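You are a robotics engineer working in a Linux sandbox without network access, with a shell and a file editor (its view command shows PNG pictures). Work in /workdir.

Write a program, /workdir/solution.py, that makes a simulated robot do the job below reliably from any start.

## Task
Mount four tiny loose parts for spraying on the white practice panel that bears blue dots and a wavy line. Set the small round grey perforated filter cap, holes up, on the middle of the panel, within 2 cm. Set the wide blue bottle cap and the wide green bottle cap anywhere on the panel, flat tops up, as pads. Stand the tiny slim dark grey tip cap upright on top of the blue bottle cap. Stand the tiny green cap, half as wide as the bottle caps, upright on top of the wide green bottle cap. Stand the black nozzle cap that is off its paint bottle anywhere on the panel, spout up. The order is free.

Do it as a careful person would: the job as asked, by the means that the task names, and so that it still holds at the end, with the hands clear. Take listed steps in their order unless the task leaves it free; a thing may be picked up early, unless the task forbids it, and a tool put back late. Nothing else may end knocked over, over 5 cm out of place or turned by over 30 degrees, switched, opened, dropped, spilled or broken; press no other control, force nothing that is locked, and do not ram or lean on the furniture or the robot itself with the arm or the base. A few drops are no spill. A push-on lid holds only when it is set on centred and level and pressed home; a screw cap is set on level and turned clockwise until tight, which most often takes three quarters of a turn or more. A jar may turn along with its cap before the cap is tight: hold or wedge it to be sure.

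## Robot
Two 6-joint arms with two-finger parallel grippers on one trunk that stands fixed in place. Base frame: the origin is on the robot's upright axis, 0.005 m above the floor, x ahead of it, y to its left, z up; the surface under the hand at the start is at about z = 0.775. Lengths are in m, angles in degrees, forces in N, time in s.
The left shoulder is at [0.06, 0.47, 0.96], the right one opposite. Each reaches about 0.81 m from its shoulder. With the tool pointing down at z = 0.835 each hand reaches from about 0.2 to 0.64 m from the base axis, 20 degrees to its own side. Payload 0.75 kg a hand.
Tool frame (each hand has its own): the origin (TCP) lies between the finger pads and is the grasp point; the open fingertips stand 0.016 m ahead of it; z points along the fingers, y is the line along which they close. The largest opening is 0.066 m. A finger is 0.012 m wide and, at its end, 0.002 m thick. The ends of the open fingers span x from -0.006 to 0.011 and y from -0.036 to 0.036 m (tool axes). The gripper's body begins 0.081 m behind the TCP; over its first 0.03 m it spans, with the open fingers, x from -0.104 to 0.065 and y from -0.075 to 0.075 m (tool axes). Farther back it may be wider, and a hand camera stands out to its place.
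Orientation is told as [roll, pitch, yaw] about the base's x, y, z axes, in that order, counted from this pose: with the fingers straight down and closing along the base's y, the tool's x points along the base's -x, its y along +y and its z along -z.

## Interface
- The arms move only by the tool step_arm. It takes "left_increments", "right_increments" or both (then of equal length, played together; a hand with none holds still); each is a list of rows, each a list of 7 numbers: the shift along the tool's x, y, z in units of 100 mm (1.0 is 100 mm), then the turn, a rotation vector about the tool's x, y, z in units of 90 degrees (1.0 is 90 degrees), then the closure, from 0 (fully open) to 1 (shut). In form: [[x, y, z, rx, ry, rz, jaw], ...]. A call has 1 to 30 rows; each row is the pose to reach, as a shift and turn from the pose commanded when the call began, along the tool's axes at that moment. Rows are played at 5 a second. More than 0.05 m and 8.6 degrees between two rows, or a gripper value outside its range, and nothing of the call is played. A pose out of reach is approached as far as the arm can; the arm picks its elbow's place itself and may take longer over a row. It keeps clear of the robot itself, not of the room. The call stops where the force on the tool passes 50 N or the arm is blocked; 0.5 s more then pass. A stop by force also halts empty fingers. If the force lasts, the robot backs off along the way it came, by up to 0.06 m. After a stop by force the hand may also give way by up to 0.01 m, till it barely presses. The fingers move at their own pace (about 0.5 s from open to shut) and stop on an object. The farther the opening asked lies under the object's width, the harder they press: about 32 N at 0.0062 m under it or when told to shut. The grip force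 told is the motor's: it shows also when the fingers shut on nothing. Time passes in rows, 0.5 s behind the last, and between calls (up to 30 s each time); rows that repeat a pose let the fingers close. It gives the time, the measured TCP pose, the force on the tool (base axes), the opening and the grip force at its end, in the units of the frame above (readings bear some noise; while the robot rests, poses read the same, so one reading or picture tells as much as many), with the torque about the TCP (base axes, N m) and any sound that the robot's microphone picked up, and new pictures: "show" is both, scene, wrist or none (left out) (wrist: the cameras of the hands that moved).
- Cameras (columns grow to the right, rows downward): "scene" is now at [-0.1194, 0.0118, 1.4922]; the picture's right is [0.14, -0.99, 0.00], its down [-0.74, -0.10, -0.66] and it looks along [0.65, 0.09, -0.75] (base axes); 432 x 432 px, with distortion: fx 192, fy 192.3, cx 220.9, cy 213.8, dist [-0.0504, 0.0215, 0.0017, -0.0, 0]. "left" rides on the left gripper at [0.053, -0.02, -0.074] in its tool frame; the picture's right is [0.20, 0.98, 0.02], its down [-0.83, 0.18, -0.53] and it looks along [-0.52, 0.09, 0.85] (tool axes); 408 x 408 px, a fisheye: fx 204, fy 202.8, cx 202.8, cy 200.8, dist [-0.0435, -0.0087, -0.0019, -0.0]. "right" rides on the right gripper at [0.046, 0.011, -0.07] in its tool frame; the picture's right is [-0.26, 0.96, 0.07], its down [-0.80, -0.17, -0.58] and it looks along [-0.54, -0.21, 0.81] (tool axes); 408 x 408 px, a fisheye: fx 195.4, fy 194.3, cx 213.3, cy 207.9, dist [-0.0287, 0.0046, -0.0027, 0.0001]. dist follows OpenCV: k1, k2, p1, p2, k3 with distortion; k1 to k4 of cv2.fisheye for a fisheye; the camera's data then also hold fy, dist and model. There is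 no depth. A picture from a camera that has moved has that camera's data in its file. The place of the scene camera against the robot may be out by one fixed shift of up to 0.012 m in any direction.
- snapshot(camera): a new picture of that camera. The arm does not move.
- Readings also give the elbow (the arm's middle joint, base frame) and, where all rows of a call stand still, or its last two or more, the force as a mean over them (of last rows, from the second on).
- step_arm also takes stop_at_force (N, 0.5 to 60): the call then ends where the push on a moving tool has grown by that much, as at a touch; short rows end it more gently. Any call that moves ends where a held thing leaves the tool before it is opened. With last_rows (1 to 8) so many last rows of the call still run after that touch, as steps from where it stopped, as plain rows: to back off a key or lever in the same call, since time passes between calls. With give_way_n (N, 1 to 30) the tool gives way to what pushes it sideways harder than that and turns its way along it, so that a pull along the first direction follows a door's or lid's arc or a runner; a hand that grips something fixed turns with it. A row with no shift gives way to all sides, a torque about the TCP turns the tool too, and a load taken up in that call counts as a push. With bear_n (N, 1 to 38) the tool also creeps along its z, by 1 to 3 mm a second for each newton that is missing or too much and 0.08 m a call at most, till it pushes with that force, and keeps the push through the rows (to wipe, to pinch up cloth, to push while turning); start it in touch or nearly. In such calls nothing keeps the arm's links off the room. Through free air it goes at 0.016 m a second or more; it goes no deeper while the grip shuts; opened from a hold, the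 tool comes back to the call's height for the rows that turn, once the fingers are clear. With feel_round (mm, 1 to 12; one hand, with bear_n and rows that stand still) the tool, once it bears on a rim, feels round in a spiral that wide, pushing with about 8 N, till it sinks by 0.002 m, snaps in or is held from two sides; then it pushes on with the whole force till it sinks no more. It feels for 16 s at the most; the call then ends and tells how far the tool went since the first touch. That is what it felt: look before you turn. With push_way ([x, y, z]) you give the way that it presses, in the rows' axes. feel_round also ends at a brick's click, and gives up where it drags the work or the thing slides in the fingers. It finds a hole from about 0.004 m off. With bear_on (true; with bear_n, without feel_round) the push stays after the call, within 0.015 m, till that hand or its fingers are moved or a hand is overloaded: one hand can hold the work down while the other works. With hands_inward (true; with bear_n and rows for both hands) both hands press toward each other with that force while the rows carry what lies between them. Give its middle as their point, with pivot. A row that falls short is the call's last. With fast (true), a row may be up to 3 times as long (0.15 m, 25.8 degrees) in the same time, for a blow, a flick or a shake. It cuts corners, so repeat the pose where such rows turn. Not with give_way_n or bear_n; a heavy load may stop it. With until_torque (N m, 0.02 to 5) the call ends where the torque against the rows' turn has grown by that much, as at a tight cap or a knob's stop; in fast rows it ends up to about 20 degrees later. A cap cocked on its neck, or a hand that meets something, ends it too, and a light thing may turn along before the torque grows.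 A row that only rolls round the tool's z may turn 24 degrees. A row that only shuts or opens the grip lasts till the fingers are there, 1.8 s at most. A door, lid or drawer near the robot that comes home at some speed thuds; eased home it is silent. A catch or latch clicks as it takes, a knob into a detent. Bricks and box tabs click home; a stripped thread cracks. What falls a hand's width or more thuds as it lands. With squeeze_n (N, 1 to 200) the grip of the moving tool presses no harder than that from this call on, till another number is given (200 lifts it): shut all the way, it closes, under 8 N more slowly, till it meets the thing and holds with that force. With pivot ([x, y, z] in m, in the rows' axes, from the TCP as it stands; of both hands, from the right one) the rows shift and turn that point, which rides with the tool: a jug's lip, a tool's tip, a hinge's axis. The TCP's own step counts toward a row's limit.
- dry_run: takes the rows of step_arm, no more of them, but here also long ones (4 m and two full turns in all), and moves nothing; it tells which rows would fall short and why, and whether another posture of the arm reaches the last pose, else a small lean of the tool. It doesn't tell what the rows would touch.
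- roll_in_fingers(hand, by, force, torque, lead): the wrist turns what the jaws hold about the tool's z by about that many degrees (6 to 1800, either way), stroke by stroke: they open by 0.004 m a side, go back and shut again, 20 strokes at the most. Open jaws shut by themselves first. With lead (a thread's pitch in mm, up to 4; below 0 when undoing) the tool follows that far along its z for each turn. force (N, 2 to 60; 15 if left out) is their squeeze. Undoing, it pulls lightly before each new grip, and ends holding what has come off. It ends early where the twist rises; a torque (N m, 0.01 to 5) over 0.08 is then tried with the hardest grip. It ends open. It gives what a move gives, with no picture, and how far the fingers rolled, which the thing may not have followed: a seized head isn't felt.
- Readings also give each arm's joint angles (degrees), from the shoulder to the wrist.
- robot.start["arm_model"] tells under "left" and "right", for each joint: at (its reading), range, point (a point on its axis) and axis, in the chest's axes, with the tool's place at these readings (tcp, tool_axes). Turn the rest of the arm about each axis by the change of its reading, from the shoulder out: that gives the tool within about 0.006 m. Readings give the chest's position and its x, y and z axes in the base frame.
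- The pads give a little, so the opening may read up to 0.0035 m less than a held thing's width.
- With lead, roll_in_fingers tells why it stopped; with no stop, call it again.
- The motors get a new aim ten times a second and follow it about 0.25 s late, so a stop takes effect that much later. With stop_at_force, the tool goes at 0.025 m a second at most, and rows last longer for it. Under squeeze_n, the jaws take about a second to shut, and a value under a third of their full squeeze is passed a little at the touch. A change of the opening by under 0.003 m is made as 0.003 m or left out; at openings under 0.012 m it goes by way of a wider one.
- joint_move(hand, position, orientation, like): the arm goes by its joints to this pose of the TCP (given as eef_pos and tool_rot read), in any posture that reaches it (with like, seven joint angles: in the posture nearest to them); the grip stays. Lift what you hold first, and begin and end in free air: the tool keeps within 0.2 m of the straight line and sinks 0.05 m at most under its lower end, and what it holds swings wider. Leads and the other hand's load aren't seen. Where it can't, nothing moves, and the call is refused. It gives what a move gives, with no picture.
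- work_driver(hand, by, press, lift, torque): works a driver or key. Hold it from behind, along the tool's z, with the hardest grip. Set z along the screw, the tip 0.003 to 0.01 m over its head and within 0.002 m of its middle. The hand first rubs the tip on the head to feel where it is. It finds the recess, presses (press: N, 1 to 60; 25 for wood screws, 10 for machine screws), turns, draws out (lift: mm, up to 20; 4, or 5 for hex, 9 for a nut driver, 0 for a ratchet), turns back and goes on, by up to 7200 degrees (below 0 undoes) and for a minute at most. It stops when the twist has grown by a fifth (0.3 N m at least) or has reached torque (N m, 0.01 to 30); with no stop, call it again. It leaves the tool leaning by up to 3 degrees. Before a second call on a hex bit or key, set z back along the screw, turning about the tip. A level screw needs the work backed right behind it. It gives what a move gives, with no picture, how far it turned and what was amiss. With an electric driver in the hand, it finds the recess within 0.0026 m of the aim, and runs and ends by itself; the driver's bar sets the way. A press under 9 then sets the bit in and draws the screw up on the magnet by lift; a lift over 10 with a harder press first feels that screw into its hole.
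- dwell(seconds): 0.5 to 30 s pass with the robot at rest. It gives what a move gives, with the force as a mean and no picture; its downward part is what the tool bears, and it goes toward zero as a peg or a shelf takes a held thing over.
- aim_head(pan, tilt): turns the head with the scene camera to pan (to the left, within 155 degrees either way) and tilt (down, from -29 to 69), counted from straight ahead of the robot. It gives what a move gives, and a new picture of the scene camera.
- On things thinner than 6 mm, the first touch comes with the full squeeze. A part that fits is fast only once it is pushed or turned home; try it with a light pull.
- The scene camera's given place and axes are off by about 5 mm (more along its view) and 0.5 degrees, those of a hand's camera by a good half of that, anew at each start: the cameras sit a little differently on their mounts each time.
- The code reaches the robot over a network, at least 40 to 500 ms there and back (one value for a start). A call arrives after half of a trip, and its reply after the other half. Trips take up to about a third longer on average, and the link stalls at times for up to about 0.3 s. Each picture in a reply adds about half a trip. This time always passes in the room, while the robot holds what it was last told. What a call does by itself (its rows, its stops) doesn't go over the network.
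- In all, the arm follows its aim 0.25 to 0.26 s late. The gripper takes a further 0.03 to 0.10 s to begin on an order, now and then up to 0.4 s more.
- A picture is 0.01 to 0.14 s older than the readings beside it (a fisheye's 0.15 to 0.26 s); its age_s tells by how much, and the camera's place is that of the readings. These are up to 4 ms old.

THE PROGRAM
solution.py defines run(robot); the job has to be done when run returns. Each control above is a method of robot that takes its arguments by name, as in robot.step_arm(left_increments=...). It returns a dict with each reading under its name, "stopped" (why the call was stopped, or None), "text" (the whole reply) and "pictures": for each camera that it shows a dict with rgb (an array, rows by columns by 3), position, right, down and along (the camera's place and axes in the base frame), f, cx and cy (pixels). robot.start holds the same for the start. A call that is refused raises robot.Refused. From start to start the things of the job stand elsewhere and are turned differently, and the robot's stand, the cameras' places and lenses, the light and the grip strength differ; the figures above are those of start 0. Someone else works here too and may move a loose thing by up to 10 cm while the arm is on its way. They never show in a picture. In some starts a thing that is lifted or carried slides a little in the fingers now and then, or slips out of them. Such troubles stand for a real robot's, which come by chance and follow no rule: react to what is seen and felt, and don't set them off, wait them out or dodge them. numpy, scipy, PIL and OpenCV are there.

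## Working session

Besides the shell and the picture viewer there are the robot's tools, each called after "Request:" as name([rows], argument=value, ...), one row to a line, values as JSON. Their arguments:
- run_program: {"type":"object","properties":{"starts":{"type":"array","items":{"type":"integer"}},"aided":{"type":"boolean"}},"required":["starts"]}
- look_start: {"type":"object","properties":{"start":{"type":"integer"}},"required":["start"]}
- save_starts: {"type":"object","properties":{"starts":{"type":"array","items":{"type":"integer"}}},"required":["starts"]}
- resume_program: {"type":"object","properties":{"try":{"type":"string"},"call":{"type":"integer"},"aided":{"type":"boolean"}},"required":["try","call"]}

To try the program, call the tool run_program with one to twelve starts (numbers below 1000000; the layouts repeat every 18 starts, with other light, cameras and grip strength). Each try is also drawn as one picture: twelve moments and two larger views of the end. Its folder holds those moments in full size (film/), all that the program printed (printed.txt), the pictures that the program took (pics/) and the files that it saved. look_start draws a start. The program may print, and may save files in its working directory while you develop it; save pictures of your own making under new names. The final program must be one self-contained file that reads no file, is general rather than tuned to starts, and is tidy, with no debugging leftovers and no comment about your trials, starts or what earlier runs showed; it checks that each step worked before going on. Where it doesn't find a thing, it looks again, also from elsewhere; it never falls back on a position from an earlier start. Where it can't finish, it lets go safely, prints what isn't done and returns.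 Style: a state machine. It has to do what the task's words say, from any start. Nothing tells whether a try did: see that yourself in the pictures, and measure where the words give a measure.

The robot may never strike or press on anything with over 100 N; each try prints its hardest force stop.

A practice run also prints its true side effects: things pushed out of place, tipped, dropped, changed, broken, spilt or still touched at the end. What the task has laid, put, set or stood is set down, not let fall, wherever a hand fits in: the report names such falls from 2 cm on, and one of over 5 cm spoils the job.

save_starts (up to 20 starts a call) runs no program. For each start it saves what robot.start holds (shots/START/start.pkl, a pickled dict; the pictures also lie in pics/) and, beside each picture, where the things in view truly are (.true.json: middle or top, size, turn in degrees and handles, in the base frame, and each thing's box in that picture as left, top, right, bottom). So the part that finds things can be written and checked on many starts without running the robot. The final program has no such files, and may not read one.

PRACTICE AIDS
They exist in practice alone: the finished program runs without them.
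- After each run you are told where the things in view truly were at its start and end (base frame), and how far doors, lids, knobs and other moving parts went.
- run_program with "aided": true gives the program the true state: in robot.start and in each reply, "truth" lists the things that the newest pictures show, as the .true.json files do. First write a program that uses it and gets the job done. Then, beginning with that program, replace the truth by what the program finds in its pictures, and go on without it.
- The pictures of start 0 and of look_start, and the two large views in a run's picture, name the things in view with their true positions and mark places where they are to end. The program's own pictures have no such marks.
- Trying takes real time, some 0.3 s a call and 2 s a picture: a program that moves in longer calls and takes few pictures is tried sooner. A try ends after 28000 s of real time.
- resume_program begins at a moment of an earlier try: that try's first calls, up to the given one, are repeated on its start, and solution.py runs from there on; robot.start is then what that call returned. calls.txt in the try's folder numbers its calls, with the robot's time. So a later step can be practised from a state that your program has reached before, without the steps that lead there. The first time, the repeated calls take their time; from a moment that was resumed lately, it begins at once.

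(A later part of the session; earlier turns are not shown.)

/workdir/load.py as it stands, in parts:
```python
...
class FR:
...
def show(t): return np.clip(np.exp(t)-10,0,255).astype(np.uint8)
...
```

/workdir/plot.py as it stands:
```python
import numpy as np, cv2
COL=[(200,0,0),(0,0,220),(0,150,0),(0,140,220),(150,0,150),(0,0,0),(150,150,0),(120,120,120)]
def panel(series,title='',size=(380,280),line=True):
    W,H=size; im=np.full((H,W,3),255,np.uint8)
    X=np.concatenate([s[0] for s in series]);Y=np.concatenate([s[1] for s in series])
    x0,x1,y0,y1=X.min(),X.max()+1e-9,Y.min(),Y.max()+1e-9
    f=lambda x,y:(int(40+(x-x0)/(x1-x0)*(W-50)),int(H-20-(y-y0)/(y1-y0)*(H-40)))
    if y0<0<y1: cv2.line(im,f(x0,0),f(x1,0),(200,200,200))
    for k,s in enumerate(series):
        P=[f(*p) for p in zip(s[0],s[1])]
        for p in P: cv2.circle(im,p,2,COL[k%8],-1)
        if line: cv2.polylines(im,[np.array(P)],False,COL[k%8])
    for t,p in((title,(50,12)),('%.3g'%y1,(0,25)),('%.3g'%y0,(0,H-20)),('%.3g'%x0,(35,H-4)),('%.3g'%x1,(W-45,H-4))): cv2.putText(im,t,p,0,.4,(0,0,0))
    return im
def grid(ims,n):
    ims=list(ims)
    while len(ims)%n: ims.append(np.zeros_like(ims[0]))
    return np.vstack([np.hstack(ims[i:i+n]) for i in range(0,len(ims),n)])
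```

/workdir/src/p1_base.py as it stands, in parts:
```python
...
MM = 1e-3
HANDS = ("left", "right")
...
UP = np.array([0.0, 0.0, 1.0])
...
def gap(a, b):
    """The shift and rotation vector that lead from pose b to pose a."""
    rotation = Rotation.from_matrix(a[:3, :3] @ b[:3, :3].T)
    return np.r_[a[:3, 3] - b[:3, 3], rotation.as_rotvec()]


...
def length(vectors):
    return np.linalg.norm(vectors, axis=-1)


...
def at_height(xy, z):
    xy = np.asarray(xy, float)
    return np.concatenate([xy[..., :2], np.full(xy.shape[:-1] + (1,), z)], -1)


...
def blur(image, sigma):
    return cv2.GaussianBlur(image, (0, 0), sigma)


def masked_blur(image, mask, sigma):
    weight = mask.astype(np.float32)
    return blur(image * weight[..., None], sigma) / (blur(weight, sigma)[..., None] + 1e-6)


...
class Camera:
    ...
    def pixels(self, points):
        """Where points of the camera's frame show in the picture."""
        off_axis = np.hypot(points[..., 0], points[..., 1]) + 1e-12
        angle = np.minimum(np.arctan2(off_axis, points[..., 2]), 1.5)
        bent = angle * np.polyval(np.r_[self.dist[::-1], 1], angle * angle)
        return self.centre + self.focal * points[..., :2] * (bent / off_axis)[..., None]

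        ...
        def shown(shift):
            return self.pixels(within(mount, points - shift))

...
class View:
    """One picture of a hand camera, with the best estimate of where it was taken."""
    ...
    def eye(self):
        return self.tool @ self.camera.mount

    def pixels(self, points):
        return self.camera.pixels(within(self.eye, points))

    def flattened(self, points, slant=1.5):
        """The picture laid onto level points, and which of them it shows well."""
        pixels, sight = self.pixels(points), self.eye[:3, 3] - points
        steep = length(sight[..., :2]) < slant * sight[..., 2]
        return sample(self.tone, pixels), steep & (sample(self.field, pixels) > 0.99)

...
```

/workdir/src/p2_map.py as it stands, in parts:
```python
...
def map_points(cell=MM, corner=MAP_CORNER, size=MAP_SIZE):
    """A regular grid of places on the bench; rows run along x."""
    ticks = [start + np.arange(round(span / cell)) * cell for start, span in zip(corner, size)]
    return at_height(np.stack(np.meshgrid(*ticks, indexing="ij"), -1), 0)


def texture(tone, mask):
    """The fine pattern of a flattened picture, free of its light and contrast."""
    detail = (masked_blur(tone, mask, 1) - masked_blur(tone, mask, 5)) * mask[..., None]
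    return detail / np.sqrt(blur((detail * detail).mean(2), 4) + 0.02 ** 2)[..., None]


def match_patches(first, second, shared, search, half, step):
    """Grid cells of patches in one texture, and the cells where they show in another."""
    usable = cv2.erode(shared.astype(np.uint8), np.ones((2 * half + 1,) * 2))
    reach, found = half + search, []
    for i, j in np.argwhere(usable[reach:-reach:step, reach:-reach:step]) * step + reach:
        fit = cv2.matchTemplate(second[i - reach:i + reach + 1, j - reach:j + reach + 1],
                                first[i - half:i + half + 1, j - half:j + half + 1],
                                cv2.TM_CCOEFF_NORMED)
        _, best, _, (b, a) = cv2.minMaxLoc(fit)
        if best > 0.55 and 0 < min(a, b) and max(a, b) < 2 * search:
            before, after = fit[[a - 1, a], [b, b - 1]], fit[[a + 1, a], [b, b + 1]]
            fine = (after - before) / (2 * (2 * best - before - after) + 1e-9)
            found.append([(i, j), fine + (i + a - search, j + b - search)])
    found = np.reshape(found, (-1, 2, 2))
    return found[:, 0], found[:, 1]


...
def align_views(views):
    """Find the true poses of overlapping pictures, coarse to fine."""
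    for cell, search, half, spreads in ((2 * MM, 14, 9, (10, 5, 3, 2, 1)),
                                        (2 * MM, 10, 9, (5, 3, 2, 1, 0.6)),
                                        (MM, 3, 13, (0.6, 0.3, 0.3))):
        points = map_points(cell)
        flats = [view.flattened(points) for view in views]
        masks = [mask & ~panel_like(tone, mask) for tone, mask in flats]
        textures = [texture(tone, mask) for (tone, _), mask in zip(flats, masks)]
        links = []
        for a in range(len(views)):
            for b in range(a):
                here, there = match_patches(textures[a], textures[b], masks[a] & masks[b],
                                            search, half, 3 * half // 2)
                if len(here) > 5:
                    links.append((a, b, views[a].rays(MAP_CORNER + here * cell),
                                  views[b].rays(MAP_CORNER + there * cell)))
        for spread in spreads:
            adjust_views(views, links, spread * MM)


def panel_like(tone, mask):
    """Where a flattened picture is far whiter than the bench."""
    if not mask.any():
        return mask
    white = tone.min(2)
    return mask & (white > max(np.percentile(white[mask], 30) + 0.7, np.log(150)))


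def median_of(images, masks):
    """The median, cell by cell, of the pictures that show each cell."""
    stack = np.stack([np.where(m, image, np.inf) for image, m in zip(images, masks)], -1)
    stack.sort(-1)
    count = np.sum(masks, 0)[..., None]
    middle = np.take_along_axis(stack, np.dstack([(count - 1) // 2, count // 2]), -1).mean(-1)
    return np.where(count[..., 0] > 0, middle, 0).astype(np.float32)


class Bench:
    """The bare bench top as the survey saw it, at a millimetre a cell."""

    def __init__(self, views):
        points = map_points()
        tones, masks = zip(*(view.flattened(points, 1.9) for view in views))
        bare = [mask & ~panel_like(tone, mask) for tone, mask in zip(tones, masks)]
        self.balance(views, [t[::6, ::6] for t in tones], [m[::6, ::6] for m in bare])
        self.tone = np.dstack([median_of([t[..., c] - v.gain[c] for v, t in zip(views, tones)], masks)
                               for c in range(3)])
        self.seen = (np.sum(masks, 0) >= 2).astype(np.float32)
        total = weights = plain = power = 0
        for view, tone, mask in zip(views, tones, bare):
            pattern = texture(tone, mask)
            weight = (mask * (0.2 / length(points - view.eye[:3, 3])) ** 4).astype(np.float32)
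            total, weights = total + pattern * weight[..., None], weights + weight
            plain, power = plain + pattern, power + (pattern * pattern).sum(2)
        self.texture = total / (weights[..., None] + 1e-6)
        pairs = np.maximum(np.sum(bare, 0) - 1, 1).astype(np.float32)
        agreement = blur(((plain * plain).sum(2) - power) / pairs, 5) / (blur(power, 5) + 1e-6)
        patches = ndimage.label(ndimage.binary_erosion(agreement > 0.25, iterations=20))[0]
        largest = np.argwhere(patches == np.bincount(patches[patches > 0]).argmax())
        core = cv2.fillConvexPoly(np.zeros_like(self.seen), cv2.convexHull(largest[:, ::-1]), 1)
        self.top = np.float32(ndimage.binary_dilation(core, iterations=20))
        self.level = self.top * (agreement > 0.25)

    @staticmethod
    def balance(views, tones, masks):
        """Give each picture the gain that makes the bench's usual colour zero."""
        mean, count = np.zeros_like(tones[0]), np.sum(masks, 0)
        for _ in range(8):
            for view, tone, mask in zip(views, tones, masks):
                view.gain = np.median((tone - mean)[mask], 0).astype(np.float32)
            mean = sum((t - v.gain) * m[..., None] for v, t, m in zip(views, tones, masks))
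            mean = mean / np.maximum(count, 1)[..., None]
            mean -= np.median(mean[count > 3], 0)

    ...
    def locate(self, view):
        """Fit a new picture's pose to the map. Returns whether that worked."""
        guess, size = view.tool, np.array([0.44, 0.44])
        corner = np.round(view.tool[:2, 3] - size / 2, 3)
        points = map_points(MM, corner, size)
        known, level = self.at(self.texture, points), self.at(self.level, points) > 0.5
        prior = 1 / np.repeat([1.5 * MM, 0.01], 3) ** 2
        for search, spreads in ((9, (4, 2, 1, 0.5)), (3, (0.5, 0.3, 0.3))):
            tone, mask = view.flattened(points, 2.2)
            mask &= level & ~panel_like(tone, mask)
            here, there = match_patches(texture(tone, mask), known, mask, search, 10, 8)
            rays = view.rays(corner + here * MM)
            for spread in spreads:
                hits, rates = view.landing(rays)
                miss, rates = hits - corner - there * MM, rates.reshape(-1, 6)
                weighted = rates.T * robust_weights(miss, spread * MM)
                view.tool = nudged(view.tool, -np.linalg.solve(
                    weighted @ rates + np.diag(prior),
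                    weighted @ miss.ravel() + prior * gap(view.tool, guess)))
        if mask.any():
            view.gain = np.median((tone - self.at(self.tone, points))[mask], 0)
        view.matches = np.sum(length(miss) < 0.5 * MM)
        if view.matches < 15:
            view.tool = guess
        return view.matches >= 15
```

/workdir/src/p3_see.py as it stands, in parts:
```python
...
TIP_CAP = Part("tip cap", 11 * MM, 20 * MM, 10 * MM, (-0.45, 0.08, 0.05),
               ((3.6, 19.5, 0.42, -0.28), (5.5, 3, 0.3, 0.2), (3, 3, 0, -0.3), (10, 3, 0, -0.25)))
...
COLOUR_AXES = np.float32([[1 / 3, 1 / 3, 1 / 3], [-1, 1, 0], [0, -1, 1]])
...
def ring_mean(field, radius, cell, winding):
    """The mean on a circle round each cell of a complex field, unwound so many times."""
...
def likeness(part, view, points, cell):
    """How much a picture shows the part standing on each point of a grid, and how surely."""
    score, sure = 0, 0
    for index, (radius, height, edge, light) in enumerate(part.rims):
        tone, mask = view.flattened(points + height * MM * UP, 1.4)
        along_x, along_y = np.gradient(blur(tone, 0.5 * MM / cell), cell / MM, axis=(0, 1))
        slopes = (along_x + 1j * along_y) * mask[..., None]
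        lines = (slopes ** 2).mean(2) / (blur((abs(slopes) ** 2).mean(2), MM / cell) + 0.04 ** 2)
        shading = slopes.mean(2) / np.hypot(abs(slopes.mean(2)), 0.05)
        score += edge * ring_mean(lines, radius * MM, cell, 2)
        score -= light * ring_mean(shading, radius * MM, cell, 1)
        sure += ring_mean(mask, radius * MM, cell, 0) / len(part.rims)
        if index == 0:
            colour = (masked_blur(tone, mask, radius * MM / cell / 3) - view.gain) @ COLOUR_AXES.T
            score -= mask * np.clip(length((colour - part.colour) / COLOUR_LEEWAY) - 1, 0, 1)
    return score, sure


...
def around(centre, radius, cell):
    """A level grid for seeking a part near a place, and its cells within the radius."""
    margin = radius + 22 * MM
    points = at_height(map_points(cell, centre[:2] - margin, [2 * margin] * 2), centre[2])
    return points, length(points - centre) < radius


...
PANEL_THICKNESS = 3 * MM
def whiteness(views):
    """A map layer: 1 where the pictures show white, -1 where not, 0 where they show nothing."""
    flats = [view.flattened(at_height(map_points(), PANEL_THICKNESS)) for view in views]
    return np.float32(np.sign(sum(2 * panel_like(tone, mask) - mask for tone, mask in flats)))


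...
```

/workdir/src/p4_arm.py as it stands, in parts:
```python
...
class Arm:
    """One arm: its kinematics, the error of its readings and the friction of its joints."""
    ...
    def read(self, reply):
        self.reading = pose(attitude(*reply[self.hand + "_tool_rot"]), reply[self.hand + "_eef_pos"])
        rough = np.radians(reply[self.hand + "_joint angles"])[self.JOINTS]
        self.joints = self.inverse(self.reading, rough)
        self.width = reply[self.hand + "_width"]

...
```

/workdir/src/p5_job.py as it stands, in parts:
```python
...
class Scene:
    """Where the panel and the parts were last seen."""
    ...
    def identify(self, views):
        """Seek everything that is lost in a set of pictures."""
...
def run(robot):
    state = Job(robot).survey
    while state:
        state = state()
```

```bash
cd /workdir && grep -v '   mv' runs/013_start1/dev.txt | cut -c1-170 | head -190
```

```text
SURVEY t=0
   find filter cap 24 [ 356. -211.    0.] 0.82 / 0.22
   find filter cap 24 [ 223. -124.    3.] 0.11 / 0.11
   find blue bottle cap 24 [ 475. -210.    0.] 0.86 / 0.19
   find blue bottle cap 24 [ 164. -132.    3.] -0.39 / -0.41
   find green bottle cap 24 [465. 183.   0.] 0.87 / 0.20
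   find green bottle cap 24 [ 164. -132.    3.] -0.39 / -0.41
   find tiny green cap 24 [283. 125.   0.] 0.69 / 0.22
   find tiny green cap 24 [166.  -9.   3.] -0.45 / -0.49
   find tiny green cap 24 [456. 186.  16.] -0.04 / -0.21
   find tiny green cap 24 [ 436. -243.   16.] -0.45 / -0.51
   find nozzle cap 24 [396. 171.   0.] 0.99 / 0.35
   find nozzle cap 24 [ 217. -142.    3.] 0.15 / 0.14
   find tip cap 24 [ 382. -324.    0.] 0.44 / 0.39
   find tip cap 24 [ 185. -153.    3.] 0.20 / 0.19
   find tip cap 24 [487. 188.  16.] 0.15 / 0.14
   find tip cap 24 [ 492. -223.   16.] 0.17 / 0.16
CHOOSE t=86
SEARCH t=86
   find tip cap 8 [186. 120.   0.] 0.37 / 0.35
   find tip cap 8 [ 222. -118.    3.] 0.26 / 0.24
   find tip cap 8 [474. 198.  16.] 0.25 / 0.20
   find tip cap 8 [ 475. -178.   16.] 0.22 / 0.21
CHOOSE t=148
SEARCH t=148
   find tip cap 16 [ 381. -324.    0.] 0.67 / 0.51
   find tip cap 16 [179.  38.   3.] 0.18 / 0.17
   find tip cap 16 [461. 201.  16.] 0.24 / 0.15
   find tip cap 16 [ 497. -217.   16.] 0.22 / 0.19
CHOOSE t=216
APPROACH t=216 filter cap right 0 0 0
   rev filter cap 1 [ 356. -211.    0.] 0.83 / 0.21
   rev tip cap 1 [ 381. -324.    0.] 0.70 / 0.43
   look 103 855 le [ 0.3  0.1 -0.3] [-0.1 -0.  -0. ] w 66.1 tips [ 357.2 -211.2   56.9] | fi [ 353. -212.] foot 787.0 tilt 0
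   find filter cap 1 [ 355.5 -211.     0. ] 1.05 / 0.18
   rev filter cap 1 [ 355.5 -211.     0. ] 0.95 / 0.19
   look 105 469 le [ 0.2 -0.3 -0.1] [-0. -0. -0.] w 42.0 tips [ 356.1 -211.    27.4] | fi [ 353. -212.] foot 787.0 tilt 0
   find filter cap 1 [ 355.5 -211.     0. ] 1.14 / 0.26
GRASP t=249
   fingers 108 0.0 -> 24.1 0.0
CARRY t=254
   look 111 309 le [ 0.1  0.2 -0.2] [-0.1  0.2  0. ] w 23.2 tips [277.1 -50.4  39. ] | fi [275. -52.] foot 823.0 tilt 0
SET_DOWN t=261
   look 113 113 le [ 0.2 -0.5 -0.5] [-0.1 -0.  -0. ] w 23.2 tips [276.6 -51.3   6.5] | fi [274. -53.] foot 791.0 tilt 0
   fingers 114 42.0 -> 42.3 0.0
   rev filter cap 1 [276. -52.   3.] 0.61 / 0.16
   look 116 531 le [-0.2  0.2 -0.4] [-0.   0.1  0. ] w 42.3 tips [277.5 -50.6  62.9] | fi [274. -53.] foot 790.0 tilt 0
   find filter cap 1 [276.5 -52.    3. ] 0.73 / 0.21
CHOOSE t=271
APPROACH t=271 blue bottle cap right 0 0 0
   rev blue bottle cap 1 [ 476. -210.    0.] 0.85 / 0.28
   look 118 898 le [ 0.4  0.2 -0.3] [-0.1 -0.   0. ] w 66.1 tips [ 476.3 -209.3   63.4] | bo [ 473. -211.] foot 787.0 tilt 0
   find blue bottle cap 1 [ 475.5 -209.5    0. ] 1.00 / 0.35
   rev blue bottle cap 1 [ 475.5 -209.5    0. ] 0.96 / 0.24
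   look 120 544 le [ 0.5 -0.  -0.4] [-0. -0. -0.] w 51.0 tips [ 475.1 -210.1   27.9] | bo [ 473. -211.] foot 787.0 tilt 0
   find blue bottle cap 1 [ 475.5 -210.     0. ] 1.12 / 0.28
GRASP t=282
   fingers 122 0.0 -> 33.3 0.3
CARRY t=286
   look 125 321 le [ 0.1 -0.1 -0.6] [-0. -0. -0.] w 32.8 tips [237.4 -94.6  41.5] | bo [236. -94.] foot 820.0 tilt 0
SET_DOWN t=295
   look 135 145 le [ 0.2 -0.3 -0.5] [-0. -0. -0.] w 32.8 tips [238.4 -93.   11.5] | bo [237. -93.] foot 790.0 tilt 0
   fingers 136 52.0 -> 51.8 0.2
   rev filter cap 1 [276.5 -51.    3. ] 0.55 / 0.16
   rev blue bottle cap 1 [239.2 -92.2   3. ] 0.76 / 0.31
   look 138 491 le [ 0.4 -0.4 -0.3] [-0.1 -0.2  0. ] w 51.8 tips [237.7 -93.9  63.7] | bo [237. -93.] foot 790.0 tilt 0
   find blue bottle cap 1 [238.7 -91.7   3. ] 0.85 / 0.34
CHOOSE t=313
APPROACH t=313 green bottle cap left 0 0 0
   rev green bottle cap 1 [465. 184.   0.] 0.78 / 0.26
   rev nozzle cap 1 [396. 171.   0.] 1.16 / 0.30
   look 141 753 le [ 0.1  0.1 -0.1] [ 0. -0. -0.] w 66.1 tips [465.3 183.9  63.8] | bo [463. 182.] foot 787.0 tilt 0
   find green bottle cap 1 [465.  183.5   0. ] 0.90 / 0.29
   rev green bottle cap 1 [465.  183.5   0. ] 0.84 / 0.27
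   rev nozzle cap 1 [396. 171.   0.] 1.12 / 0.25
   look 143 415 le [ 0.2  0.1 -0.3] [ 0. -0. -0.] w 52.1 tips [465.8 183.3  30. ] | bo [463. 182.] foot 787.0 tilt 0
   find green bottle cap 1 [465.  183.5   0. ] 0.99 / 0.30
GRASP t=327
   fingers 146 0.0 -> 34.2 0.1
CARRY t=333
   look 149 452 le [ 0.6 -0.2 -1. ] [ 0.1 -0.   0.1] w 33.0 tips [267.    1.9  51.8] | bo [264.   2.] foot 832.0 tilt 1
SET_DOWN t=342
   look 152 197 le [ 0.8 -0.1 -1.2] [ 0.1 -0.  -0.1] w 33.0 tips [266.4   1.9   9. ] | bo [263.   2.] foot 790.0 tilt 0
   fingers 153 52.0 -> 52.1 0.1
   rev filter cap 1 [275.5 -50.    3. ] 0.63 / 0.18
   rev green bottle cap 1 [265.8   3.    3. ] 0.79 / 0.23
   look 155 577 le [ 1.1 -0.1 -1.3] [0.  0.  0.1] w 52.1 tips [266.    2.6  61.3] | bo [263.   2.] foot 790.0 tilt 0
   find green bottle cap 1 [265.8   3.    3. ] 0.87 / 0.24
CHOOSE t=353
APPROACH t=353 tiny green cap left 0 0 0
   rev tiny green cap 1 [283. 125.   0.] 0.81 / -0.04
   look 157 838 le [ 0.5 -0.1 -0.4] [0.1 0.  0. ] w 66.1 tips [281.7 124.   60.5] | sm [281. 124.] foot 787.0 tilt 0
   find tiny green cap 1 [282.5 124.5   0. ] 0.96 / 0.00
   rev tiny green cap 1 [282.5 124.5   0. ] 0.85 / 0.15
   look 159 446 le [ 0.5  0.  -0.5] [ 0.1 -0.   0. ] w 36.1 tips [282.7 122.8  30.8] | sm [281. 124.] foot 787.0 tilt 0
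   find tiny green cap 1 [282.5 125.    0. ] 1.06 / 0.14
GRASP t=362
   fingers 162 0.0 -> 18.2 0.0
CARRY t=368
   look 165 354 le [ 0.6 -0.4 -1.1] [ 0.1 -0.   0. ] w 16.8 tips [266.1   2.4  42.7] | bo [263.   2.] foot 790.0 tilt 0 | sm [264.   2.] foot 824.0 tilt 0
   find green bottle cap 1 [265.8   3.    3. ] 0.98 / 0.38
SET_DOWN t=374
   look 168 279 le [ 0.9 -0.1 -1.2] [ 0.1 -0.  -0.1] w 16.8 tips [264.9   3.9  24.8] | bo [263.   3.] foot 790.0 tilt 0 | sm [263.   3.] foot 806.0 tilt 0
   fingers 169 35.0 -> 35.0 0.0
   rev green bottle cap 1 [265.8   3.    3. ] 0.79 / 0.39
   rev tiny green cap 1 [265.8   3.   19. ] 0.69 / 0.32
   look 171 514 le [ 1.  -0.2 -0.8] [ 0.1 -0.  -0. ] w 35.0 tips [265.1   4.6  61.4] | bo [263.   2.] foot 790.0 tilt 0 | sm [263.   2.] foot 806.0 tilt 0
   find tiny green cap 1 [265.3   2.5  19. ] 0.87 / 0.33
CHOOSE t=385
APPROACH t=385 nozzle cap left 0 0 15
   rev nozzle cap 1 [396. 171.   0.] 0.65 / 0.32
   look 173 870 le [ 0.2  0.2 -0.1] [ 0.1  0.  -0. ] w 65.8 tips [394.7 170.4  62.4] | no [394. 170.] foot 787.0 tilt 0
   find nozzle cap 1 [396.  171.5   0. ] 0.81 / 0.36
   rev nozzle cap 1 [397.  171.5   0. ] 0.58 / 0.39
   look 175 497 le [ 0.2  0.1 -0.2] [-0.1 -0.  -0. ] w 42.6 tips [395.3 172.2  32.5] | no [394. 170.] foot 787.0 tilt 0
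   find nozzle cap 1 [396.5 171.5   0. ] 0.73 / 0.43
GRASP t=394
   fingers 178 0.0 -> 24.6 0.0
CARRY t=400
   rev filter cap 1 [275.5 -50.    3. ] 0.73 / 0.15
   rev green bottle cap 1 [265.8   3.    3. ] 0.05 / -0.52
   rev tiny green cap 1 [264.3   2.5  19. ] -0.03 / -0.54
   look 181 410 le [ 0.6 -0.1 -1. ] [ 0.1 -0.1 -0. ] w 23.5 tips [316.3 -10.1  44.3] | no [314. -11.] foot 823.0 tilt 0
SET_DOWN t=408
   look 184 218 le [ 0.8 -0.2 -1.1] [ 0.1 -0.2  0. ] w 23.5 tips [313.  -10.3  11. ] | no [311. -11.] foot 790.0 tilt 0
   fingers 185 42.0 -> 41.7 0.0
   rev blue bottle cap 1 [237.7 -91.7   3. ] 0.77 / 0.28
   rev nozzle cap 1 [313.8 -10.8   3. ] 0.76 / 0.28
   look 187 547 le [ 0.5  0.5 -0.8] [ 0.3 -0.  -0. ] w 41.7 tips [312.5  -9.1  62.4] | no [311. -12.] foot 790.0 tilt 0
   find nozzle cap 1 [313.3 -10.8   3. ] 0.94 / 0.32
CHOOSE t=419
SEARCH t=419
   find green bottle cap 8 [265.   2.   0.] 0.58 / 0.18
   find green bottle cap 8 [265.   3.   3.] 0.80 / 0.21
   find tiny green cap 8 [ 214. -296.    0.] 0.31 / 0.18
   find tiny green cap 8 [265.   2.   3.] 0.23 / 0.08
   find tiny green cap 8 [264.   3.  19.] 0.60 / -0.16
   find tiny green cap 8 [229.7 -97.7  19. ] -0.52 / -0.54
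CHOOSE t=451
APPROACH t=451 tip cap right 0 0 0
   rev tip cap 1 [ 381. -324.    0.] 0.72 / 0.28
   look 206 920 le [ 0.5 -0.2 -0.7] [ 0.  -0.2 -0. ] w 65.8 tips [ 380.4 -322.9   64.5] | tip [ 379. -326.] foot 787.0 tilt 0
   find tip cap 1 [ 381.5 -324.5    0. ] 0.89 / 0.35
   rev tip cap 1 [ 381.5 -324.5    0. ] 0.74 / 0.30
   look 208 597 le [ 0.1 -0.3 -0.9] [ 0.  -0.1 -0. ] w 30.5 tips [ 381.6 -325.2   33.8] | tip [ 379. -326.] foot 787.0 tilt 0
   find tip cap 1 [ 381.  -324.5    0. ] 0.92 / 0.42
GRASP t=473
   fingers 211 0.0 -> 12.9 0.0
CARRY t=478
   look 214 263 le [ 0.  -0.  -0.4] [-0.1 -0.   0. ] w 7.3 tips [240.5 -91.3  46.4] | bo [235. -92.] foot 790.0 tilt 0 | tip [238. -92.] foot 822.0 tilt 0
   find blue bottle cap 1 [237.7 -90.7   3. ] 0.93 / 0.33
SET_DOWN t=487
   look 220 224 le [ 0.  -0.1 -0.6] [-0. -0.  0.] w 7.6 tips [238.  -90.6  28.6] | bo [234. -92.] foot 790.0 tilt 0 | tip [236. -91.] foot 806.0 tilt 0
   fingers 221 29.0 -> 28.6 0.1
   rev blue bottle cap 1 [236.7 -91.7   3. ] 0.62 / 0.27
   rev tip cap 1 [237.7 -90.7  19. ] 0.99 / 0.26
   look 223 404 le [ 0.2 -0.1 -0.6] [-0. -0. -0.] w 28.6 tips [237.9 -91.6  61.8] | bo [234. -92.] foot 790.0 tilt 0 | tip [236. -91.] foot 806.0 tilt 0
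   find tip cap 1 [238.2 -90.2  19. ] 1.13 / 0.39
CHOOSE t=500
INSPECT t=500
   find filter cap 4 [274.5 -50.    3. ] 0.70 / 0.16
   find blue bottle cap 4 [237.2 -91.2   3. ] 0.30 / -0.17
   find green bottle cap 4 [264.   3.   3.] 0.83 / 0.21
   find tiny green cap 4 [263.5   3.   19. ] 0.66 / -0.18
   find nozzle cap 4 [312.8 -10.8   3. ] 1.05 / 0.26
   find tip cap 4 [238.2 -90.7  19. ] 0.46 / 0.29
CHOOSE t=519
SEARCH t=519
   find blue bottle cap 8 [237. -91.   0.] 0.22 / 0.17
   find blue bottle cap 8 [237. -91.   3.] 0.26 / -0.05
   find tip cap 8 [361. 176.   0.] 0.37 / 0.36
   find tip cap 8 [312.  -7.   3.] 0.33 / 0.23
   find tip cap 8 [225. -22.  19.] -0.08 / -0.08
   find tip cap 8 [238.7 -90.7  19. ] 0.53 / 0.14
CHOOSE t=553
SEARCH t=553
   find blue bottle cap 16 [237. -91.   0.] 0.28 / 0.14
   find blue bottle cap 16 [237. -91.   3.] 0.39 / 0.01
   find tip cap 16 [184. 209.   0.] 0.46 / 0.38
   find tip cap 16 [315. -12.   3.] 0.34 / 0.18
   find tip cap 16 [225. -23.  19.] -0.08 / -0.12
   find tip cap 16 [238.7 -90.7  19. ] 0.49 / 0.17
CHOOSE t=623
SEARCH t=623
   find blue bottle cap 24 [237. -91.   0.] 0.27 / 0.18
   find blue bottle cap 24 [237. -91.   3.] 0.34 / 0.00
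   find tip cap 24 [ 218. -418.    0.] 0.39 / 0.39
   find tip cap 24 [313.  -7.   3.] 0.34 / 0.19
   find tip cap 24 [225. -23.  19.] -0.10 / -0.15
   find tip cap 24 [238.7 -90.7  19. ] 0.52 / 0.14
```

```bash
cd /workdir && for s in 3 7 8 10 19 20; do echo == $s; awk '/^SURVEY/,/^CHOOSE/' runs/013_start$s/dev.txt | grep 'find' | grep -E ' 0\.\]' | cut -c1-120; grep -E '^   rev' runs/013_start$s/dev.txt | awk '{ if ($(NF-2) < 0.45) print }' | head -12;  awk '/^INSPECT/,/^CHOOSE|^FINISH/' runs/013_start$s/dev.txt | grep find | head -6; done
```

```text
== 3
   find filter cap 24 [359. -63.   0.] 0.72 / 0.23
   find blue bottle cap 24 [ 526. -134.    0.] 0.79 / 0.22
   find green bottle cap 24 [481. 252.   0.] 0.77 / 0.19
   find tiny green cap 24 [409. 173.   0.] 0.60 / 0.31
   find nozzle cap 24 [405. 232.   0.] 0.83 / 0.34
   find tip cap 24 [ 453. -128.    0.] 0.62 / 0.34
   rev nozzle cap 1 [405. 232.   0.] 0.42 / 0.34
   rev tiny green cap 1 [318.2 121.1  19. ] 0.36 / 0.20
   rev tiny green cap 1 [317.2 120.1  19. ] 0.43 / 0.19
   rev tiny green cap 1 [317.2 122.1  19. ] 0.33 / 0.19
   find filter cap 4 [327.   65.5   3. ] 0.78 / 0.17
   find blue bottle cap 4 [288.5  25.    3. ] 0.24 / 0.06
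   find green bottle cap 4 [317.7 122.1   3. ] 0.83 / 0.40
   find tiny green cap 4 [318.2 122.1  19. ] 0.79 / 0.17
   find nozzle cap 4 [365.5 107.5   3. ] 1.06 / 0.35
   find tip cap 4 [289.   27.5  19. ] 0.75 / -0.00
== 7
   find filter cap 24 [ 495. -315.    0.] 0.81 / 0.21
   find blue bottle cap 24 [ 553. -177.    0.] 0.82 / 0.24
   find green bottle cap 24 [563. 200.   0.] 0.70 / 0.21
   find tiny green cap 24 [422. 141.   0.] 0.63 / 0.20
   find nozzle cap 24 [500. 207.   0.] 0.80 / 0.34
   find tip cap 24 [ 529. -223.    0.] 0.76 / 0.34
   rev filter cap 1 [ 519. -340.    0.] 0.22 / 0.19
   find filter cap 4 [418.  -12.5   3. ] 0.78 / 0.15
   find blue bottle cap 4 [362.6 -13.1   3. ] 0.07 / -0.13
   find green bottle cap 4 [386.4  31.7   3. ] 0.82 / 0.17
   find tiny green cap 4 [386.4  32.7  19. ] 0.53 / -0.02
   find nozzle cap 4 [473.9 -12.9   3. ] 0.92 / 0.38
   find tip cap 4 [364.1 -11.6  19. ] 0.73 / -0.00
== 8
   find filter cap 24 [ 496. -106.    0.] 0.52 / 0.19
   find blue bottle cap 24 [ 506. -182.    0.] 0.76 / 0.21
   find green bottle cap 24 [523. 209.   0.] 0.79 / 0.18
   find tiny green cap 24 [377. 281.   0.] 0.75 / 0.28
   find nozzle cap 24 [463. 208.   0.] 0.92 / 0.38
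   find tip cap 24 [395. -81.   0.] 0.63 / 0.37
   rev green bottle cap 1 [379.5 129.2   3. ] 0.36 / 0.26
   rev green bottle cap 1 [371.5 131.2   3. ] 0.29 / 0.15
   rev blue bottle cap 1 [417.   21.3   3. ] 0.35 / 0.18
   find filter cap 4 [400.  75.   3.] 0.84 / 0.19
   find green bottle cap 4 [379.5 129.    3. ] 0.80 / 0.32
   find tiny green cap 4 [380.5 128.7  19. ] 0.96 / 0.14
   find nozzle cap 4 [346.1  91.4   3. ] 1.40 / 0.37
== 10
   find filter cap 24 [ 463. -279.    0.] 0.64 / 0.24
   find blue bottle cap 24 [ 505. -212.    0.] 0.79 / 0.30
   find green bottle cap 24 [513. 172.   0.] 0.83 / 0.19
   find tiny green cap 24 [321.  38.   0.] 0.61 / 0.31
   find nozzle cap 24 [436. 164.   0.] 0.83 / 0.41
   find tip cap 24 [ 399. -312.    0.] 0.43 / 0.37
   rev tiny green cap 1 [321.  38.   0.] 0.15 / 0.13
   rev green bottle cap 1 [386.7  32.    3. ] 0.40 / 0.26
   rev blue bottle cap 1 [399.5 -18.7   3. ] 0.27 / 0.07
   find filter cap 4 [442.   28.5   3. ] 0.70 / 0.17
   find green bottle cap 4 [386.2  31.5   3. ] 0.66 / 0.07
   find tiny green cap 4 [385.2  31.   19. ] 0.59 / 0.13
   find nozzle cap 4 [478.5  71.7   3. ] 0.80 / 0.31
== 19
   find filter cap 24 [ 356. -211.    0.] 0.81 / 0.23
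   find blue bottle cap 24 [ 475. -209.    0.] 0.88 / 0.20
   find green bottle cap 24 [465. 184.   0.] 0.80 / 0.22
   find tiny green cap 24 [283. 125.   0.] 0.86 / 0.23
   find nozzle cap 24 [397. 171.   0.] 0.98 / 0.35
   find tip cap 24 [ 381. -324.    0.] 0.65 / 0.46
   rev tiny green cap 1 [266.8   2.5  19. ] 0.39 / 0.15
   rev green bottle cap 1 [266.8   2.5   3. ] 0.44 / 0.17
   rev tiny green cap 1 [267.8   1.5  19. ] 0.44 / 0.24
   rev tiny green cap 1 [267.8   1.5  19. ] 0.41 / 0.26
   find filter cap 4 [276.5 -54.    3. ] 0.75 / 0.16
   find blue bottle cap 4 [238.7 -95.2   3. ] 0.83 / 0.30
   find green bottle cap 4 [266.8   1.5   3. ] 0.79 / 0.27
   find tiny green cap 4 [267.8   2.5  19. ] 0.86 / 0.05
   find nozzle cap 4 [315.3 -10.3   3. ] 1.08 / 0.25
   find tip cap 4 [238.7 -93.7  19. ] 1.11 / 0.34
== 20
   find filter cap 24 [ 407. -164.    0.] 0.79 / 0.22
   find blue bottle cap 24 [ 469. -155.    0.] 0.84 / 0.18
   find green bottle cap 24 [454. 240.   0.] 0.79 / 0.22
   find tiny green cap 24 [308. 255.   0.] 0.67 / 0.23
   find nozzle cap 24 [390. 229.   0.] 1.01 / 0.38
   find tip cap 24 [228. -62.   0.] 0.44 / 0.44
   find filter cap 4 [322.   39.5   3. ] 0.82 / 0.16
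   find blue bottle cap 4 [274.4   8.7   3. ] 0.34 / -0.05
   find green bottle cap 4 [269.5  58.    3. ] 0.85 / 0.30
   find tiny green cap 4 [270.5  58.   19. ] 0.72 / 0.27
   find nozzle cap 4 [368.6  67.3   3. ] 1.01 / 0.48
   find tip cap 4 [274.9   9.7  19. ] 0.62 / 0.11
```

```bash
cd /workdir && cat load.py pics.py a11.py; grep -v '   mv' runs/013_start7/dev.txt | cut -c1-150 | sed -n 17,45p
```

```text
import glob,pickle,time,sys
exec(compile(''.join(open(f).read() for f in sorted(glob.glob('/workdir/src/p*.py'))),'/workdir/all.py','exec'))
open('/workdir/all.py','w').write(''.join(open(f).read() for f in sorted(glob.glob('/workdir/src/p*.py'))))
np.set_printoptions(precision=2,suppress=True,linewidth=200)
from plot import grid
class FR:
    def __init__(s,st):s.start=st
def truth_of(reps):
    T={}
    for x in reps:
        for t in x['truth']:
            n={'filter cap':'filter','practice panel':'panel','bottle cap':'blue' if t['centre'][1]<0 else 'green','small tip cap':'tip','spare green cap':'small','nozzle cap':'nozzle'}.get(t['name'])
            if n and t['centre'][2]<.85:T[n]=t
    return T
def survey(f,cache=True):
    log=pickle.load(open(f,'rb'));rb=FR(log[0][2]);arms={h:Arm(rb,h) for h in HANDS};V=[]
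    for h,a in arms.items():
        vs=[]
        for t,c,r in log:
            if t[:2]=='sv':a.read(r);vs.append(View(a,r['pictures'][h]))
        a.camera.calibrate(vs)
        for v in vs:v.field=a.camera.open_field(v.width)
        V+=vs
    cf=f.replace('log.pkl','ba.pkl').replace('runs/','v/').replace('/ba','_ba')
    if cache and glob.glob(cf):
        T,E=pickle.load(open(cf,'rb'))
        for v,t in zip(V,T):v.tool=t
        for h in HANDS:arms[h].errors=E[h]
    else:
        align_views(V);pickle.dump(([v.tool for v in V],{h:arms[h].errors for h in HANDS}),open(cf,'wb'))
    return log,arms,V,truth_of([r for t,c,r in log if t[0]=='s' and t!='shut'])
FILES=sorted(glob.glob('runs/00[57]*/log.pkl'))
def show(t): return np.clip(np.exp(t)-10,0,255).astype(np.uint8)
def full(f):
    log,arms,V,T=survey(f);cf=f.replace('log.pkl','be.pkl').replace('runs/','v/').replace('/be','_be')
    N=[]
    for t,c,r in log:
        if t=='near':
            for h,a in arms.items():
                a.read(r);v=View(a,r['pictures'][h]);v.truth=truth_of([r]);N.append(v)
    if glob.glob(cf):
        d,g,n=pickle.load(open(cf,'rb'));B=Bench.__new__(Bench);B.__dict__=d
        for v,x in zip(V,g):v.gain=x
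        for v,x in zip(N,n):v.gain,v.tool=x
    else:
        t0=time.time();B=Bench(V);t1=time.time()
        for v in N:
            g=v.tool;B.locate(v)
        print(f[5:16],'%.1f %.2f'%(t1-t0,time.time()-t1),[int(v.matches) for v in N],gap(v.tool,g)*1000)
        pickle.dump((B.__dict__,[v.gain for v in V],[(v.gain,v.tool) for v in N]),open(cf,'wb'))
    return log,arms,V,T,B,N
import sys,pickle,cv2,numpy as np
from plot import grid
ims=[]
for a in sys.argv[1:]:
    d,cs=a.split(':');L,X=pickle.load(open('runs/%s/log.pkl'%d,'rb'))
    for c in cs.split(','):
        for h,p in L[int(c)][2]['pictures'].items():
            im=p['rgb'][..., :3].copy();cv2.putText(im,d[-3:]+':'+c,(2,14),0,.5,(255,255,0));ims.append(im[:330])
cv2.imwrite('v/a.png',grid(ims,4)[...,::-1])
from load import *
pos,_=pickle.load(open('v/pos.pkl','rb'))
KEY=dict(zip(('filter','blue','green','small','nozzle','tip'),PARTS))
k=int(sys.argv[1])
for f in FILES[k::2]:
    log,arms,V,T,B,N=full(f);t0=time.time();o=''
    P=map_points();pn=find_panel(V);t1=time.time()
    for n,part in KEY.items():
        if len(sys.argv)>2 and n not in sys.argv[2:]:continue
        S=find(part,V,P);d=length(P[...,:2]-pos[f,n]);F=np.where(d>.008,S,-1);i=np.unravel_index(F.argmax(),F.shape)
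        o+=' | %s %.2f %.2f'%(n[:2],S[d<.002].max(),F.max())
        for v in N:
            if length(v.tool[:2,3]-pos[f,n])<.03:
                Q=map_points(.5*MM,pos[f,n]-.04,[.08,.08]);S=find(part,[v],Q);i=np.unravel_index(S.argmax(),S.shape);o+=' (%.2f %.1f)'%(S.max(),length(Q[i][:2]-pos[f,n])*1000);break
    print(f[14:16],(pn[:2,3]-T['panel']['centre'][:2])*1000,'%.0f'%((np.degrees(np.arctan2(pn[1,0],pn[0,0]))-T['panel']['yaw'])%180),o,'%.0f %.0f'%(t1-t0,time.time()-t1))
   find tip cap 24 [ 574. -175.   16.] 0.22 / 0.17
CHOOSE t=71
APPROACH t=71 filter cap right 10 0 0
   rev filter cap 1 [ 495. -315.    0.] 0.86 / 0.21
   look 53 604 le [-0.2 -0.2 -1.4] [-0.2  0.1 -0. ] w 66.0 tips [ 494.6 -313.2   55.4] | fi [ 491. -319.] foot 777.0 tilt 0
   find filter cap 1 [ 495. -315.    0.] 1.06 / 0.21
   rev filter cap 1 [ 519. -340.    0.] 0.22 / 0.19
   look 55 311 le [-0.4 -0.1 -1.3] [-0.2  0.1 -0.1] w 42.0 tips [ 496.1 -313.9   28.1]
   find filter cap 1 [ 497. -286.    0.] 0.29 / 0.22
WITHDRAW t=109
   fingers 56 42.0 -> 42.0 0.0
CHOOSE t=112
SEARCH t=112
   find filter cap 8 [ 465. -252.    0.] 0.84 / 0.21
   find filter cap 8 [337. -38.   3.] 0.22 / 0.18
CHOOSE t=135
APPROACH t=135 filter cap right 10 0 0
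   rev filter cap 1 [ 465. -252.    0.] 0.88 / 0.14
   look 75 534 le [-0.4 -0.1 -0.9] [-0.1  0.1 -0.1] w 66.0 tips [ 465.4 -251.6   58.2] | fi [ 461. -255.] foot 777.0 tilt 0
   find filter cap 1 [ 465.  -251.5    0. ] 1.06 / 0.20
   rev filter cap 1 [ 465.  -251.5    0. ] 0.81 / 0.18
   look 77 256 le [-0.3 -0.3 -0.9] [-0.2  0.1 -0.1] w 42.0 tips [ 465.1 -251.7   25.9] | fi [ 461. -255.] foot 777.0 tilt 0
   find filter cap 1 [ 465.  -251.5    0. ] 1.00 / 0.23
GRASP t=153
   fingers 79 0.0 -> 24.1 0.0
CARRY t=157
   look 82 216 le [-0.4 -0.1  0.2] [ 0. -0. -0.] w 23.1 tips [418.1 -13.5  40. ] | fi [416. -17.] foot 813.0 tilt 0
SET_DOWN t=164
   look 85 41 le [-0.9 -0.1 -0.8] [-0.  -0.1 -0.2] w 23.1 tips [418.8 -12.5   7. ] | fi [416. -16.] foot 781.0 tilt 0
```

```bash
cd /workdir && cat >> load.py <<'EOF'
def replay(d):
    """views of a dev run, by call number"""
    L,X=pickle.load(open('runs/%s/log.pkl'%d,'rb'));rb=FR(L[0][2]);arms={h:Arm(rb,h) for h in HANDS};V={}
    for h,a in arms.items():a.errors,a.camera.mount=X['arms'][h]
    for call,h,tool,gain in X['views']:
        a=arms[h];a.read(L[call][2]);v=View(a,L[call][2]['pictures'][h]);v.tool,v.gain,v.call=tool,gain,call;V[call]=v
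        v.truth=L[call][2].get('truth',[])
    return L,arms,V
EOF
cat > c1.py <<'EOF'
from load import *
ims=[]
for d,p in (('013_start1',(.381,-.324)),('013_start10',(.399,-.312)),('013_start20',None)):
    L,arms,V=replay(d)
    if p is None:
        p=[t['centre'][:2] for v in V.values() for t in v.truth if t['name']=='small tip cap'][0];print(p)
    c=at_height(np.array(p),0);o=[]
    for k,v in V.items():
        if k>(51 if d!='013_start1' else 101):break
        P,near=around(c,.005,MM)
        if not v.flattened(c[None],1.4)[1].all():continue
        s,su=likeness(TIP_CAP,v,P,MM);s=np.where(near,s,-9);i=np.unravel_index(s.argmax(),s.shape)
        print(d,k,'%.2f sure %.2f'%(s.max(),su[i]),(P[i]-c)[:2]*1000,'dist %.0f'%(length(c-v.eye[:3,3])*1000),v.gain)
        u=v.pixels(c+.01*UP).round().astype(int);im=np.pad(v.rgb,((20,20),(20,20),(0,0)))[u[1]:u[1]+40,u[0]:u[0]+40]
        im=cv2.resize(im,None,fx=4,fy=4,interpolation=cv2.INTER_CUBIC);cv2.putText(im,'%d %.2f'%(k,s.max()),(2,14),0,.5,(255,255,0));ims.append(im)
cv2.imwrite('v/a.png',grid(ims,8)[...,::-1])
EOF
python3 c1.py
```

```text
013_start1 31 0.72 sure 1.00 [ 0. -1.] dist 224 [4.94 4.78 4.42]
013_start1 33 0.65 sure 1.00 [1. 0.] dist 193 [4.76 4.6  4.25]
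013_start1 35 0.56 sure 1.00 [4. 2.] dist 189 [4.83 4.66 4.33]
013_start1 41 0.83 sure 1.00 [0. 0.] dist 251 [4.82 4.66 4.3 ]
013_start1 43 0.70 sure 1.00 [0. 0.] dist 289 [4.86 4.7  4.32]
013_start1 91 0.78 sure 1.00 [0. 0.] dist 255 [4.9  4.74 4.38]
013_start1 93 0.77 sure 1.00 [0. 0.] dist 290 [4.86 4.7  4.33]
013_start10 31 0.77 sure 1.00 [-1. -1.] dist 239 [4.71 4.65 4.51]
013_start10 33 0.82 sure 1.00 [0. 0.] dist 204 [4.67 4.61 4.48]
013_start10 35 0.34 sure 1.00 [2. 1.] dist 192 [4.73 4.67 4.54]
013_start10 41 0.22 sure 0.40 [0. 0.] dist 261 [4.67 4.61 4.48]
[0.228, -0.063]
013_start20 22 0.68 sure 1.00 [1. 2.] dist 261 [4.8  4.65 4.64]
013_start20 31 0.18 sure 0.36 [1. 1.] dist 322 [4.96 4.78 4.65]
013_start20 41 0.70 sure 1.00 [0. 0.] dist 251 [4.91 4.73 4.6 ]
013_start20 45 0.85 sure 1.00 [-1.  1.] dist 207 [4.92 4.73 4.6 ]
013_start20 47 0.55 sure 1.00 [4. 0.] dist 211 [4.89 4.7  4.57]
```

View /workdir/v/a.png

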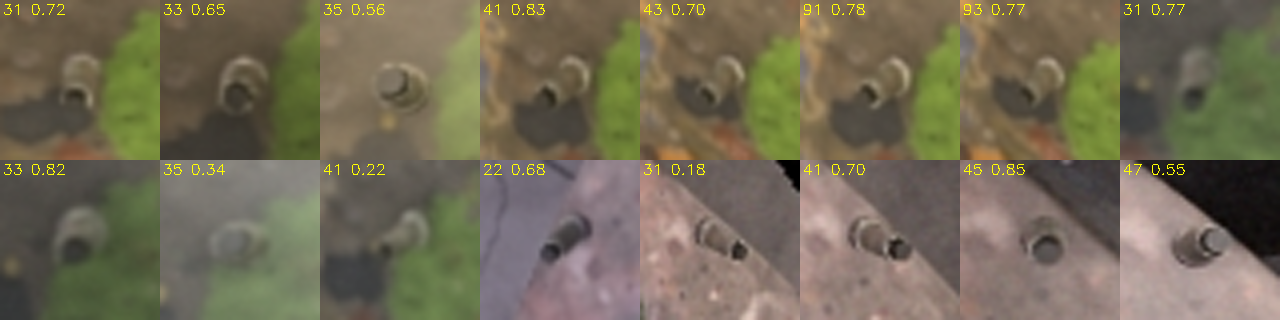

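```bash
cd /workdir && python3 - <<'EOF'
import re
s=open('src/p2_map.py').read()
s=s.replace('''        flats = [view.flattened(points) for view in views]
        masks = [mask & ~panel_like(tone, mask) for tone, mask in flats]
        textures = [texture(tone, mask) for (tone, _), mask in zip(flats, masks)]
        links = []
        for a in range(len(views)):
            for b in range(a):
''','''        masks, textures, links = [], [], []
        for a, view in enumerate(views):
            tone, mask = bare_bench(view, points)
            masks.append(mask)
            textures.append(as_bytes(texture(tone, mask)))
            for b in range(a):
''')
s=s.replace('''def match_patches(''','''def as_bytes(pattern):
    return np.clip(128 + 30 * pattern, 0, 255).astype(np.uint8)


def match_patches(''')
i=s.index('def panel_like');j=s.index('def median_of');k=s.index('class Bench')
pl=s[i:j];s=s[:i]+s[k:]
s=s.replace('def texture(',pl+'''def bare_bench(view, points, slant=1.5):
    """A picture laid onto the bench, without the panel, which may be moved."""
    tone, mask = view.flattened(points, slant)
    return tone, mask & ~panel_like(tone, mask)


def texture(''')
i=s.index('        points = map_points()\n        tones');j=s.index('        patches = ndimage')
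s=s[:i]+'''        self.balance(views)
        points = map_points()
        tones = patterns = weights = plain = power = count = 0
        for view in views:
            tone, mask = bare_bench(view, points, 1.9)
            pattern = texture(tone, mask)
            weight = np.float32(mask * (0.2 / length(points - view.eye[:3, 3])) ** 4)[..., None]
            tones += weight * (tone - view.gain)
            patterns += weight * pattern
            weights += weight + 1e-9
            plain, power, count = plain + pattern, power + (pattern * pattern).sum(2), count + mask
        self.tone, self.texture = tones / weights, as_bytes(patterns / weights)
        # The pictures agree only on what lies in the plane of the bench top.
        pairs = np.float32(np.maximum(count - 1, 1))
        agreement = blur(((plain * plain).sum(2) - power) / pairs, 5) / (blur(power, 5) + 1e-6)
'''+s[j:]
s=s.replace('np.zeros_like(self.seen)','np.zeros_like(pairs)')
s=s.replace('''    def balance(views, tones, masks):
        """Give each picture the gain that makes the bench's usual colour zero."""
''','''    def balance(views):
        """Give each picture the gain that makes the bench's usual colour zero."""
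        tones, masks = zip(*(bare_bench(view, map_points(6 * MM), 1.9) for view in views))
''')
s=s.replace('''            tone, mask = view.flattened(points, 2.2)
            mask &= level & ~panel_like(tone, mask)
            here, there = match_patches(texture(tone, mask), known, mask, search, 10, 8)
''','''            tone, mask = bare_bench(view, points, 2.2)
            mask &= level
            here, there = match_patches(as_bytes(texture(tone, mask)), known, mask, search, 10, 8)
''')
open('src/p2_map.py','w').write(s)
s=open('src/p3_see.py').read()
s=s.replace('''            colour = (masked_blur(tone, mask, radius * MM / cell / 3) - view.gain) @ COLOUR_AXES.T
''','''            total, shown = (ring_mean(layer, 0.65 * radius * MM, cell, 0)
                            for layer in ((tone - view.gain) * mask[..., None], mask))
            colour = total / (shown[..., None] + 1e-6) @ COLOUR_AXES.T
''')
s=s.replace('''    flats = [view.flattened(at_height(map_points(), PANEL_THICKNESS)) for view in views]
''','''    points = at_height(map_points(), PANEL_THICKNESS)
    flats = (view.flattened(points) for view in views)
''')
open('src/p3_see.py','w').write(s)
EOF
cat > c2.py <<'EOF'
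from load import *
import resource
def mem():return resource.getrusage(0).ru_maxrss//1024
print(mem())
L,arms,V=replay('013_start1');vs=[v for k,v in V.items() if k<=51];old=[v.tool for v in vs];del V;print(mem())
for a in arms.values():a.errors=a.errors*0
for v in vs:v.arm.reading,v.arm.joints=v.reading,v.joints;v.tool=v.arm.tool()
import cProfile,pstats
def go():
    global B,S
    t=time.time();align_views(vs);print(mem(),time.time()-t,np.abs([gap(v.tool,o) for v,o in zip(vs,old)]).max(0)*1000)
    t=time.time();B=Bench(vs);print(mem(),time.time()-t)
    t=time.time();S=Scene(B);S.identify(vs);print(mem(),time.time()-t,S.places.values(),S.lost)
cProfile.run('go()','v/prof');pstats.Stats('v/prof').sort_stats('tottime').print_stats(14)
cv2.imwrite('v/a.png',np.vstack([show(B.tone+4.7)*(.5+.25*B.top+.25*B.level)[...,None],B.texture])[::-1,::-1,::-1])
EOF
python3 c2.py | cut -c1-260
```

```text
78
745
745 14.338093757629395 [0.   0.   0.   0.01 0.01 0.01]
745 4.292153358459473
745 60.43189716339111 dict_values([array([ 0.36, -0.21,  0.  ]), array([ 0.47, -0.21,  0.  ]), array([0.47, 0.18, 0.  ]), array([0.28, 0.12, 0.  ]), array([0.4 , 0.17, 0.  ]), array([ 0.38, -0.32,  0.  ])]) set()
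Tue Jan  5 09:20:16 2027    v/prof

         1813345 function calls (1813313 primitive calls) in 79.065 seconds

   Ordered by: internal time
   List reduced from 347 to 14 due to restriction <14>

   ncalls  tottime  percall  cumtime  percall filename:lineno(function)
     6512   29.665    0.005   29.665    0.005 {filter2D}
    15788   14.413    0.001   14.413    0.001 {method 'reduce' of 'numpy.ufunc' objects}
    15393    8.186    0.001    8.186    0.001 {matchTemplate}
     1024    4.839    0.005    5.378    0.005 /workdir/all.py:127(pixels)
      308    3.342    0.011   54.099    0.176 /workdir/all.py:445(likeness)
       16    2.310    0.144   57.104    3.569 /workdir/all.py:465(find)
     2150    1.887    0.001    1.887    0.001 {remap}
     2243    1.796    0.001    1.796    0.001 {GaussianBlur}
     1986    1.119    0.001    1.119    0.001 /workdir/all.py:42(within)
     1024    0.940    0.001   13.400    0.013 /workdir/all.py:196(flattened)
      153    0.463    0.003    1.168    0.008 /workdir/all.py:502(<genexpr>)

[ WARN:0@80.907] global loadsave.cpp:1063 imwrite_ Unsupported depth image for selected encoder is fallbacked to CV_8U.
```

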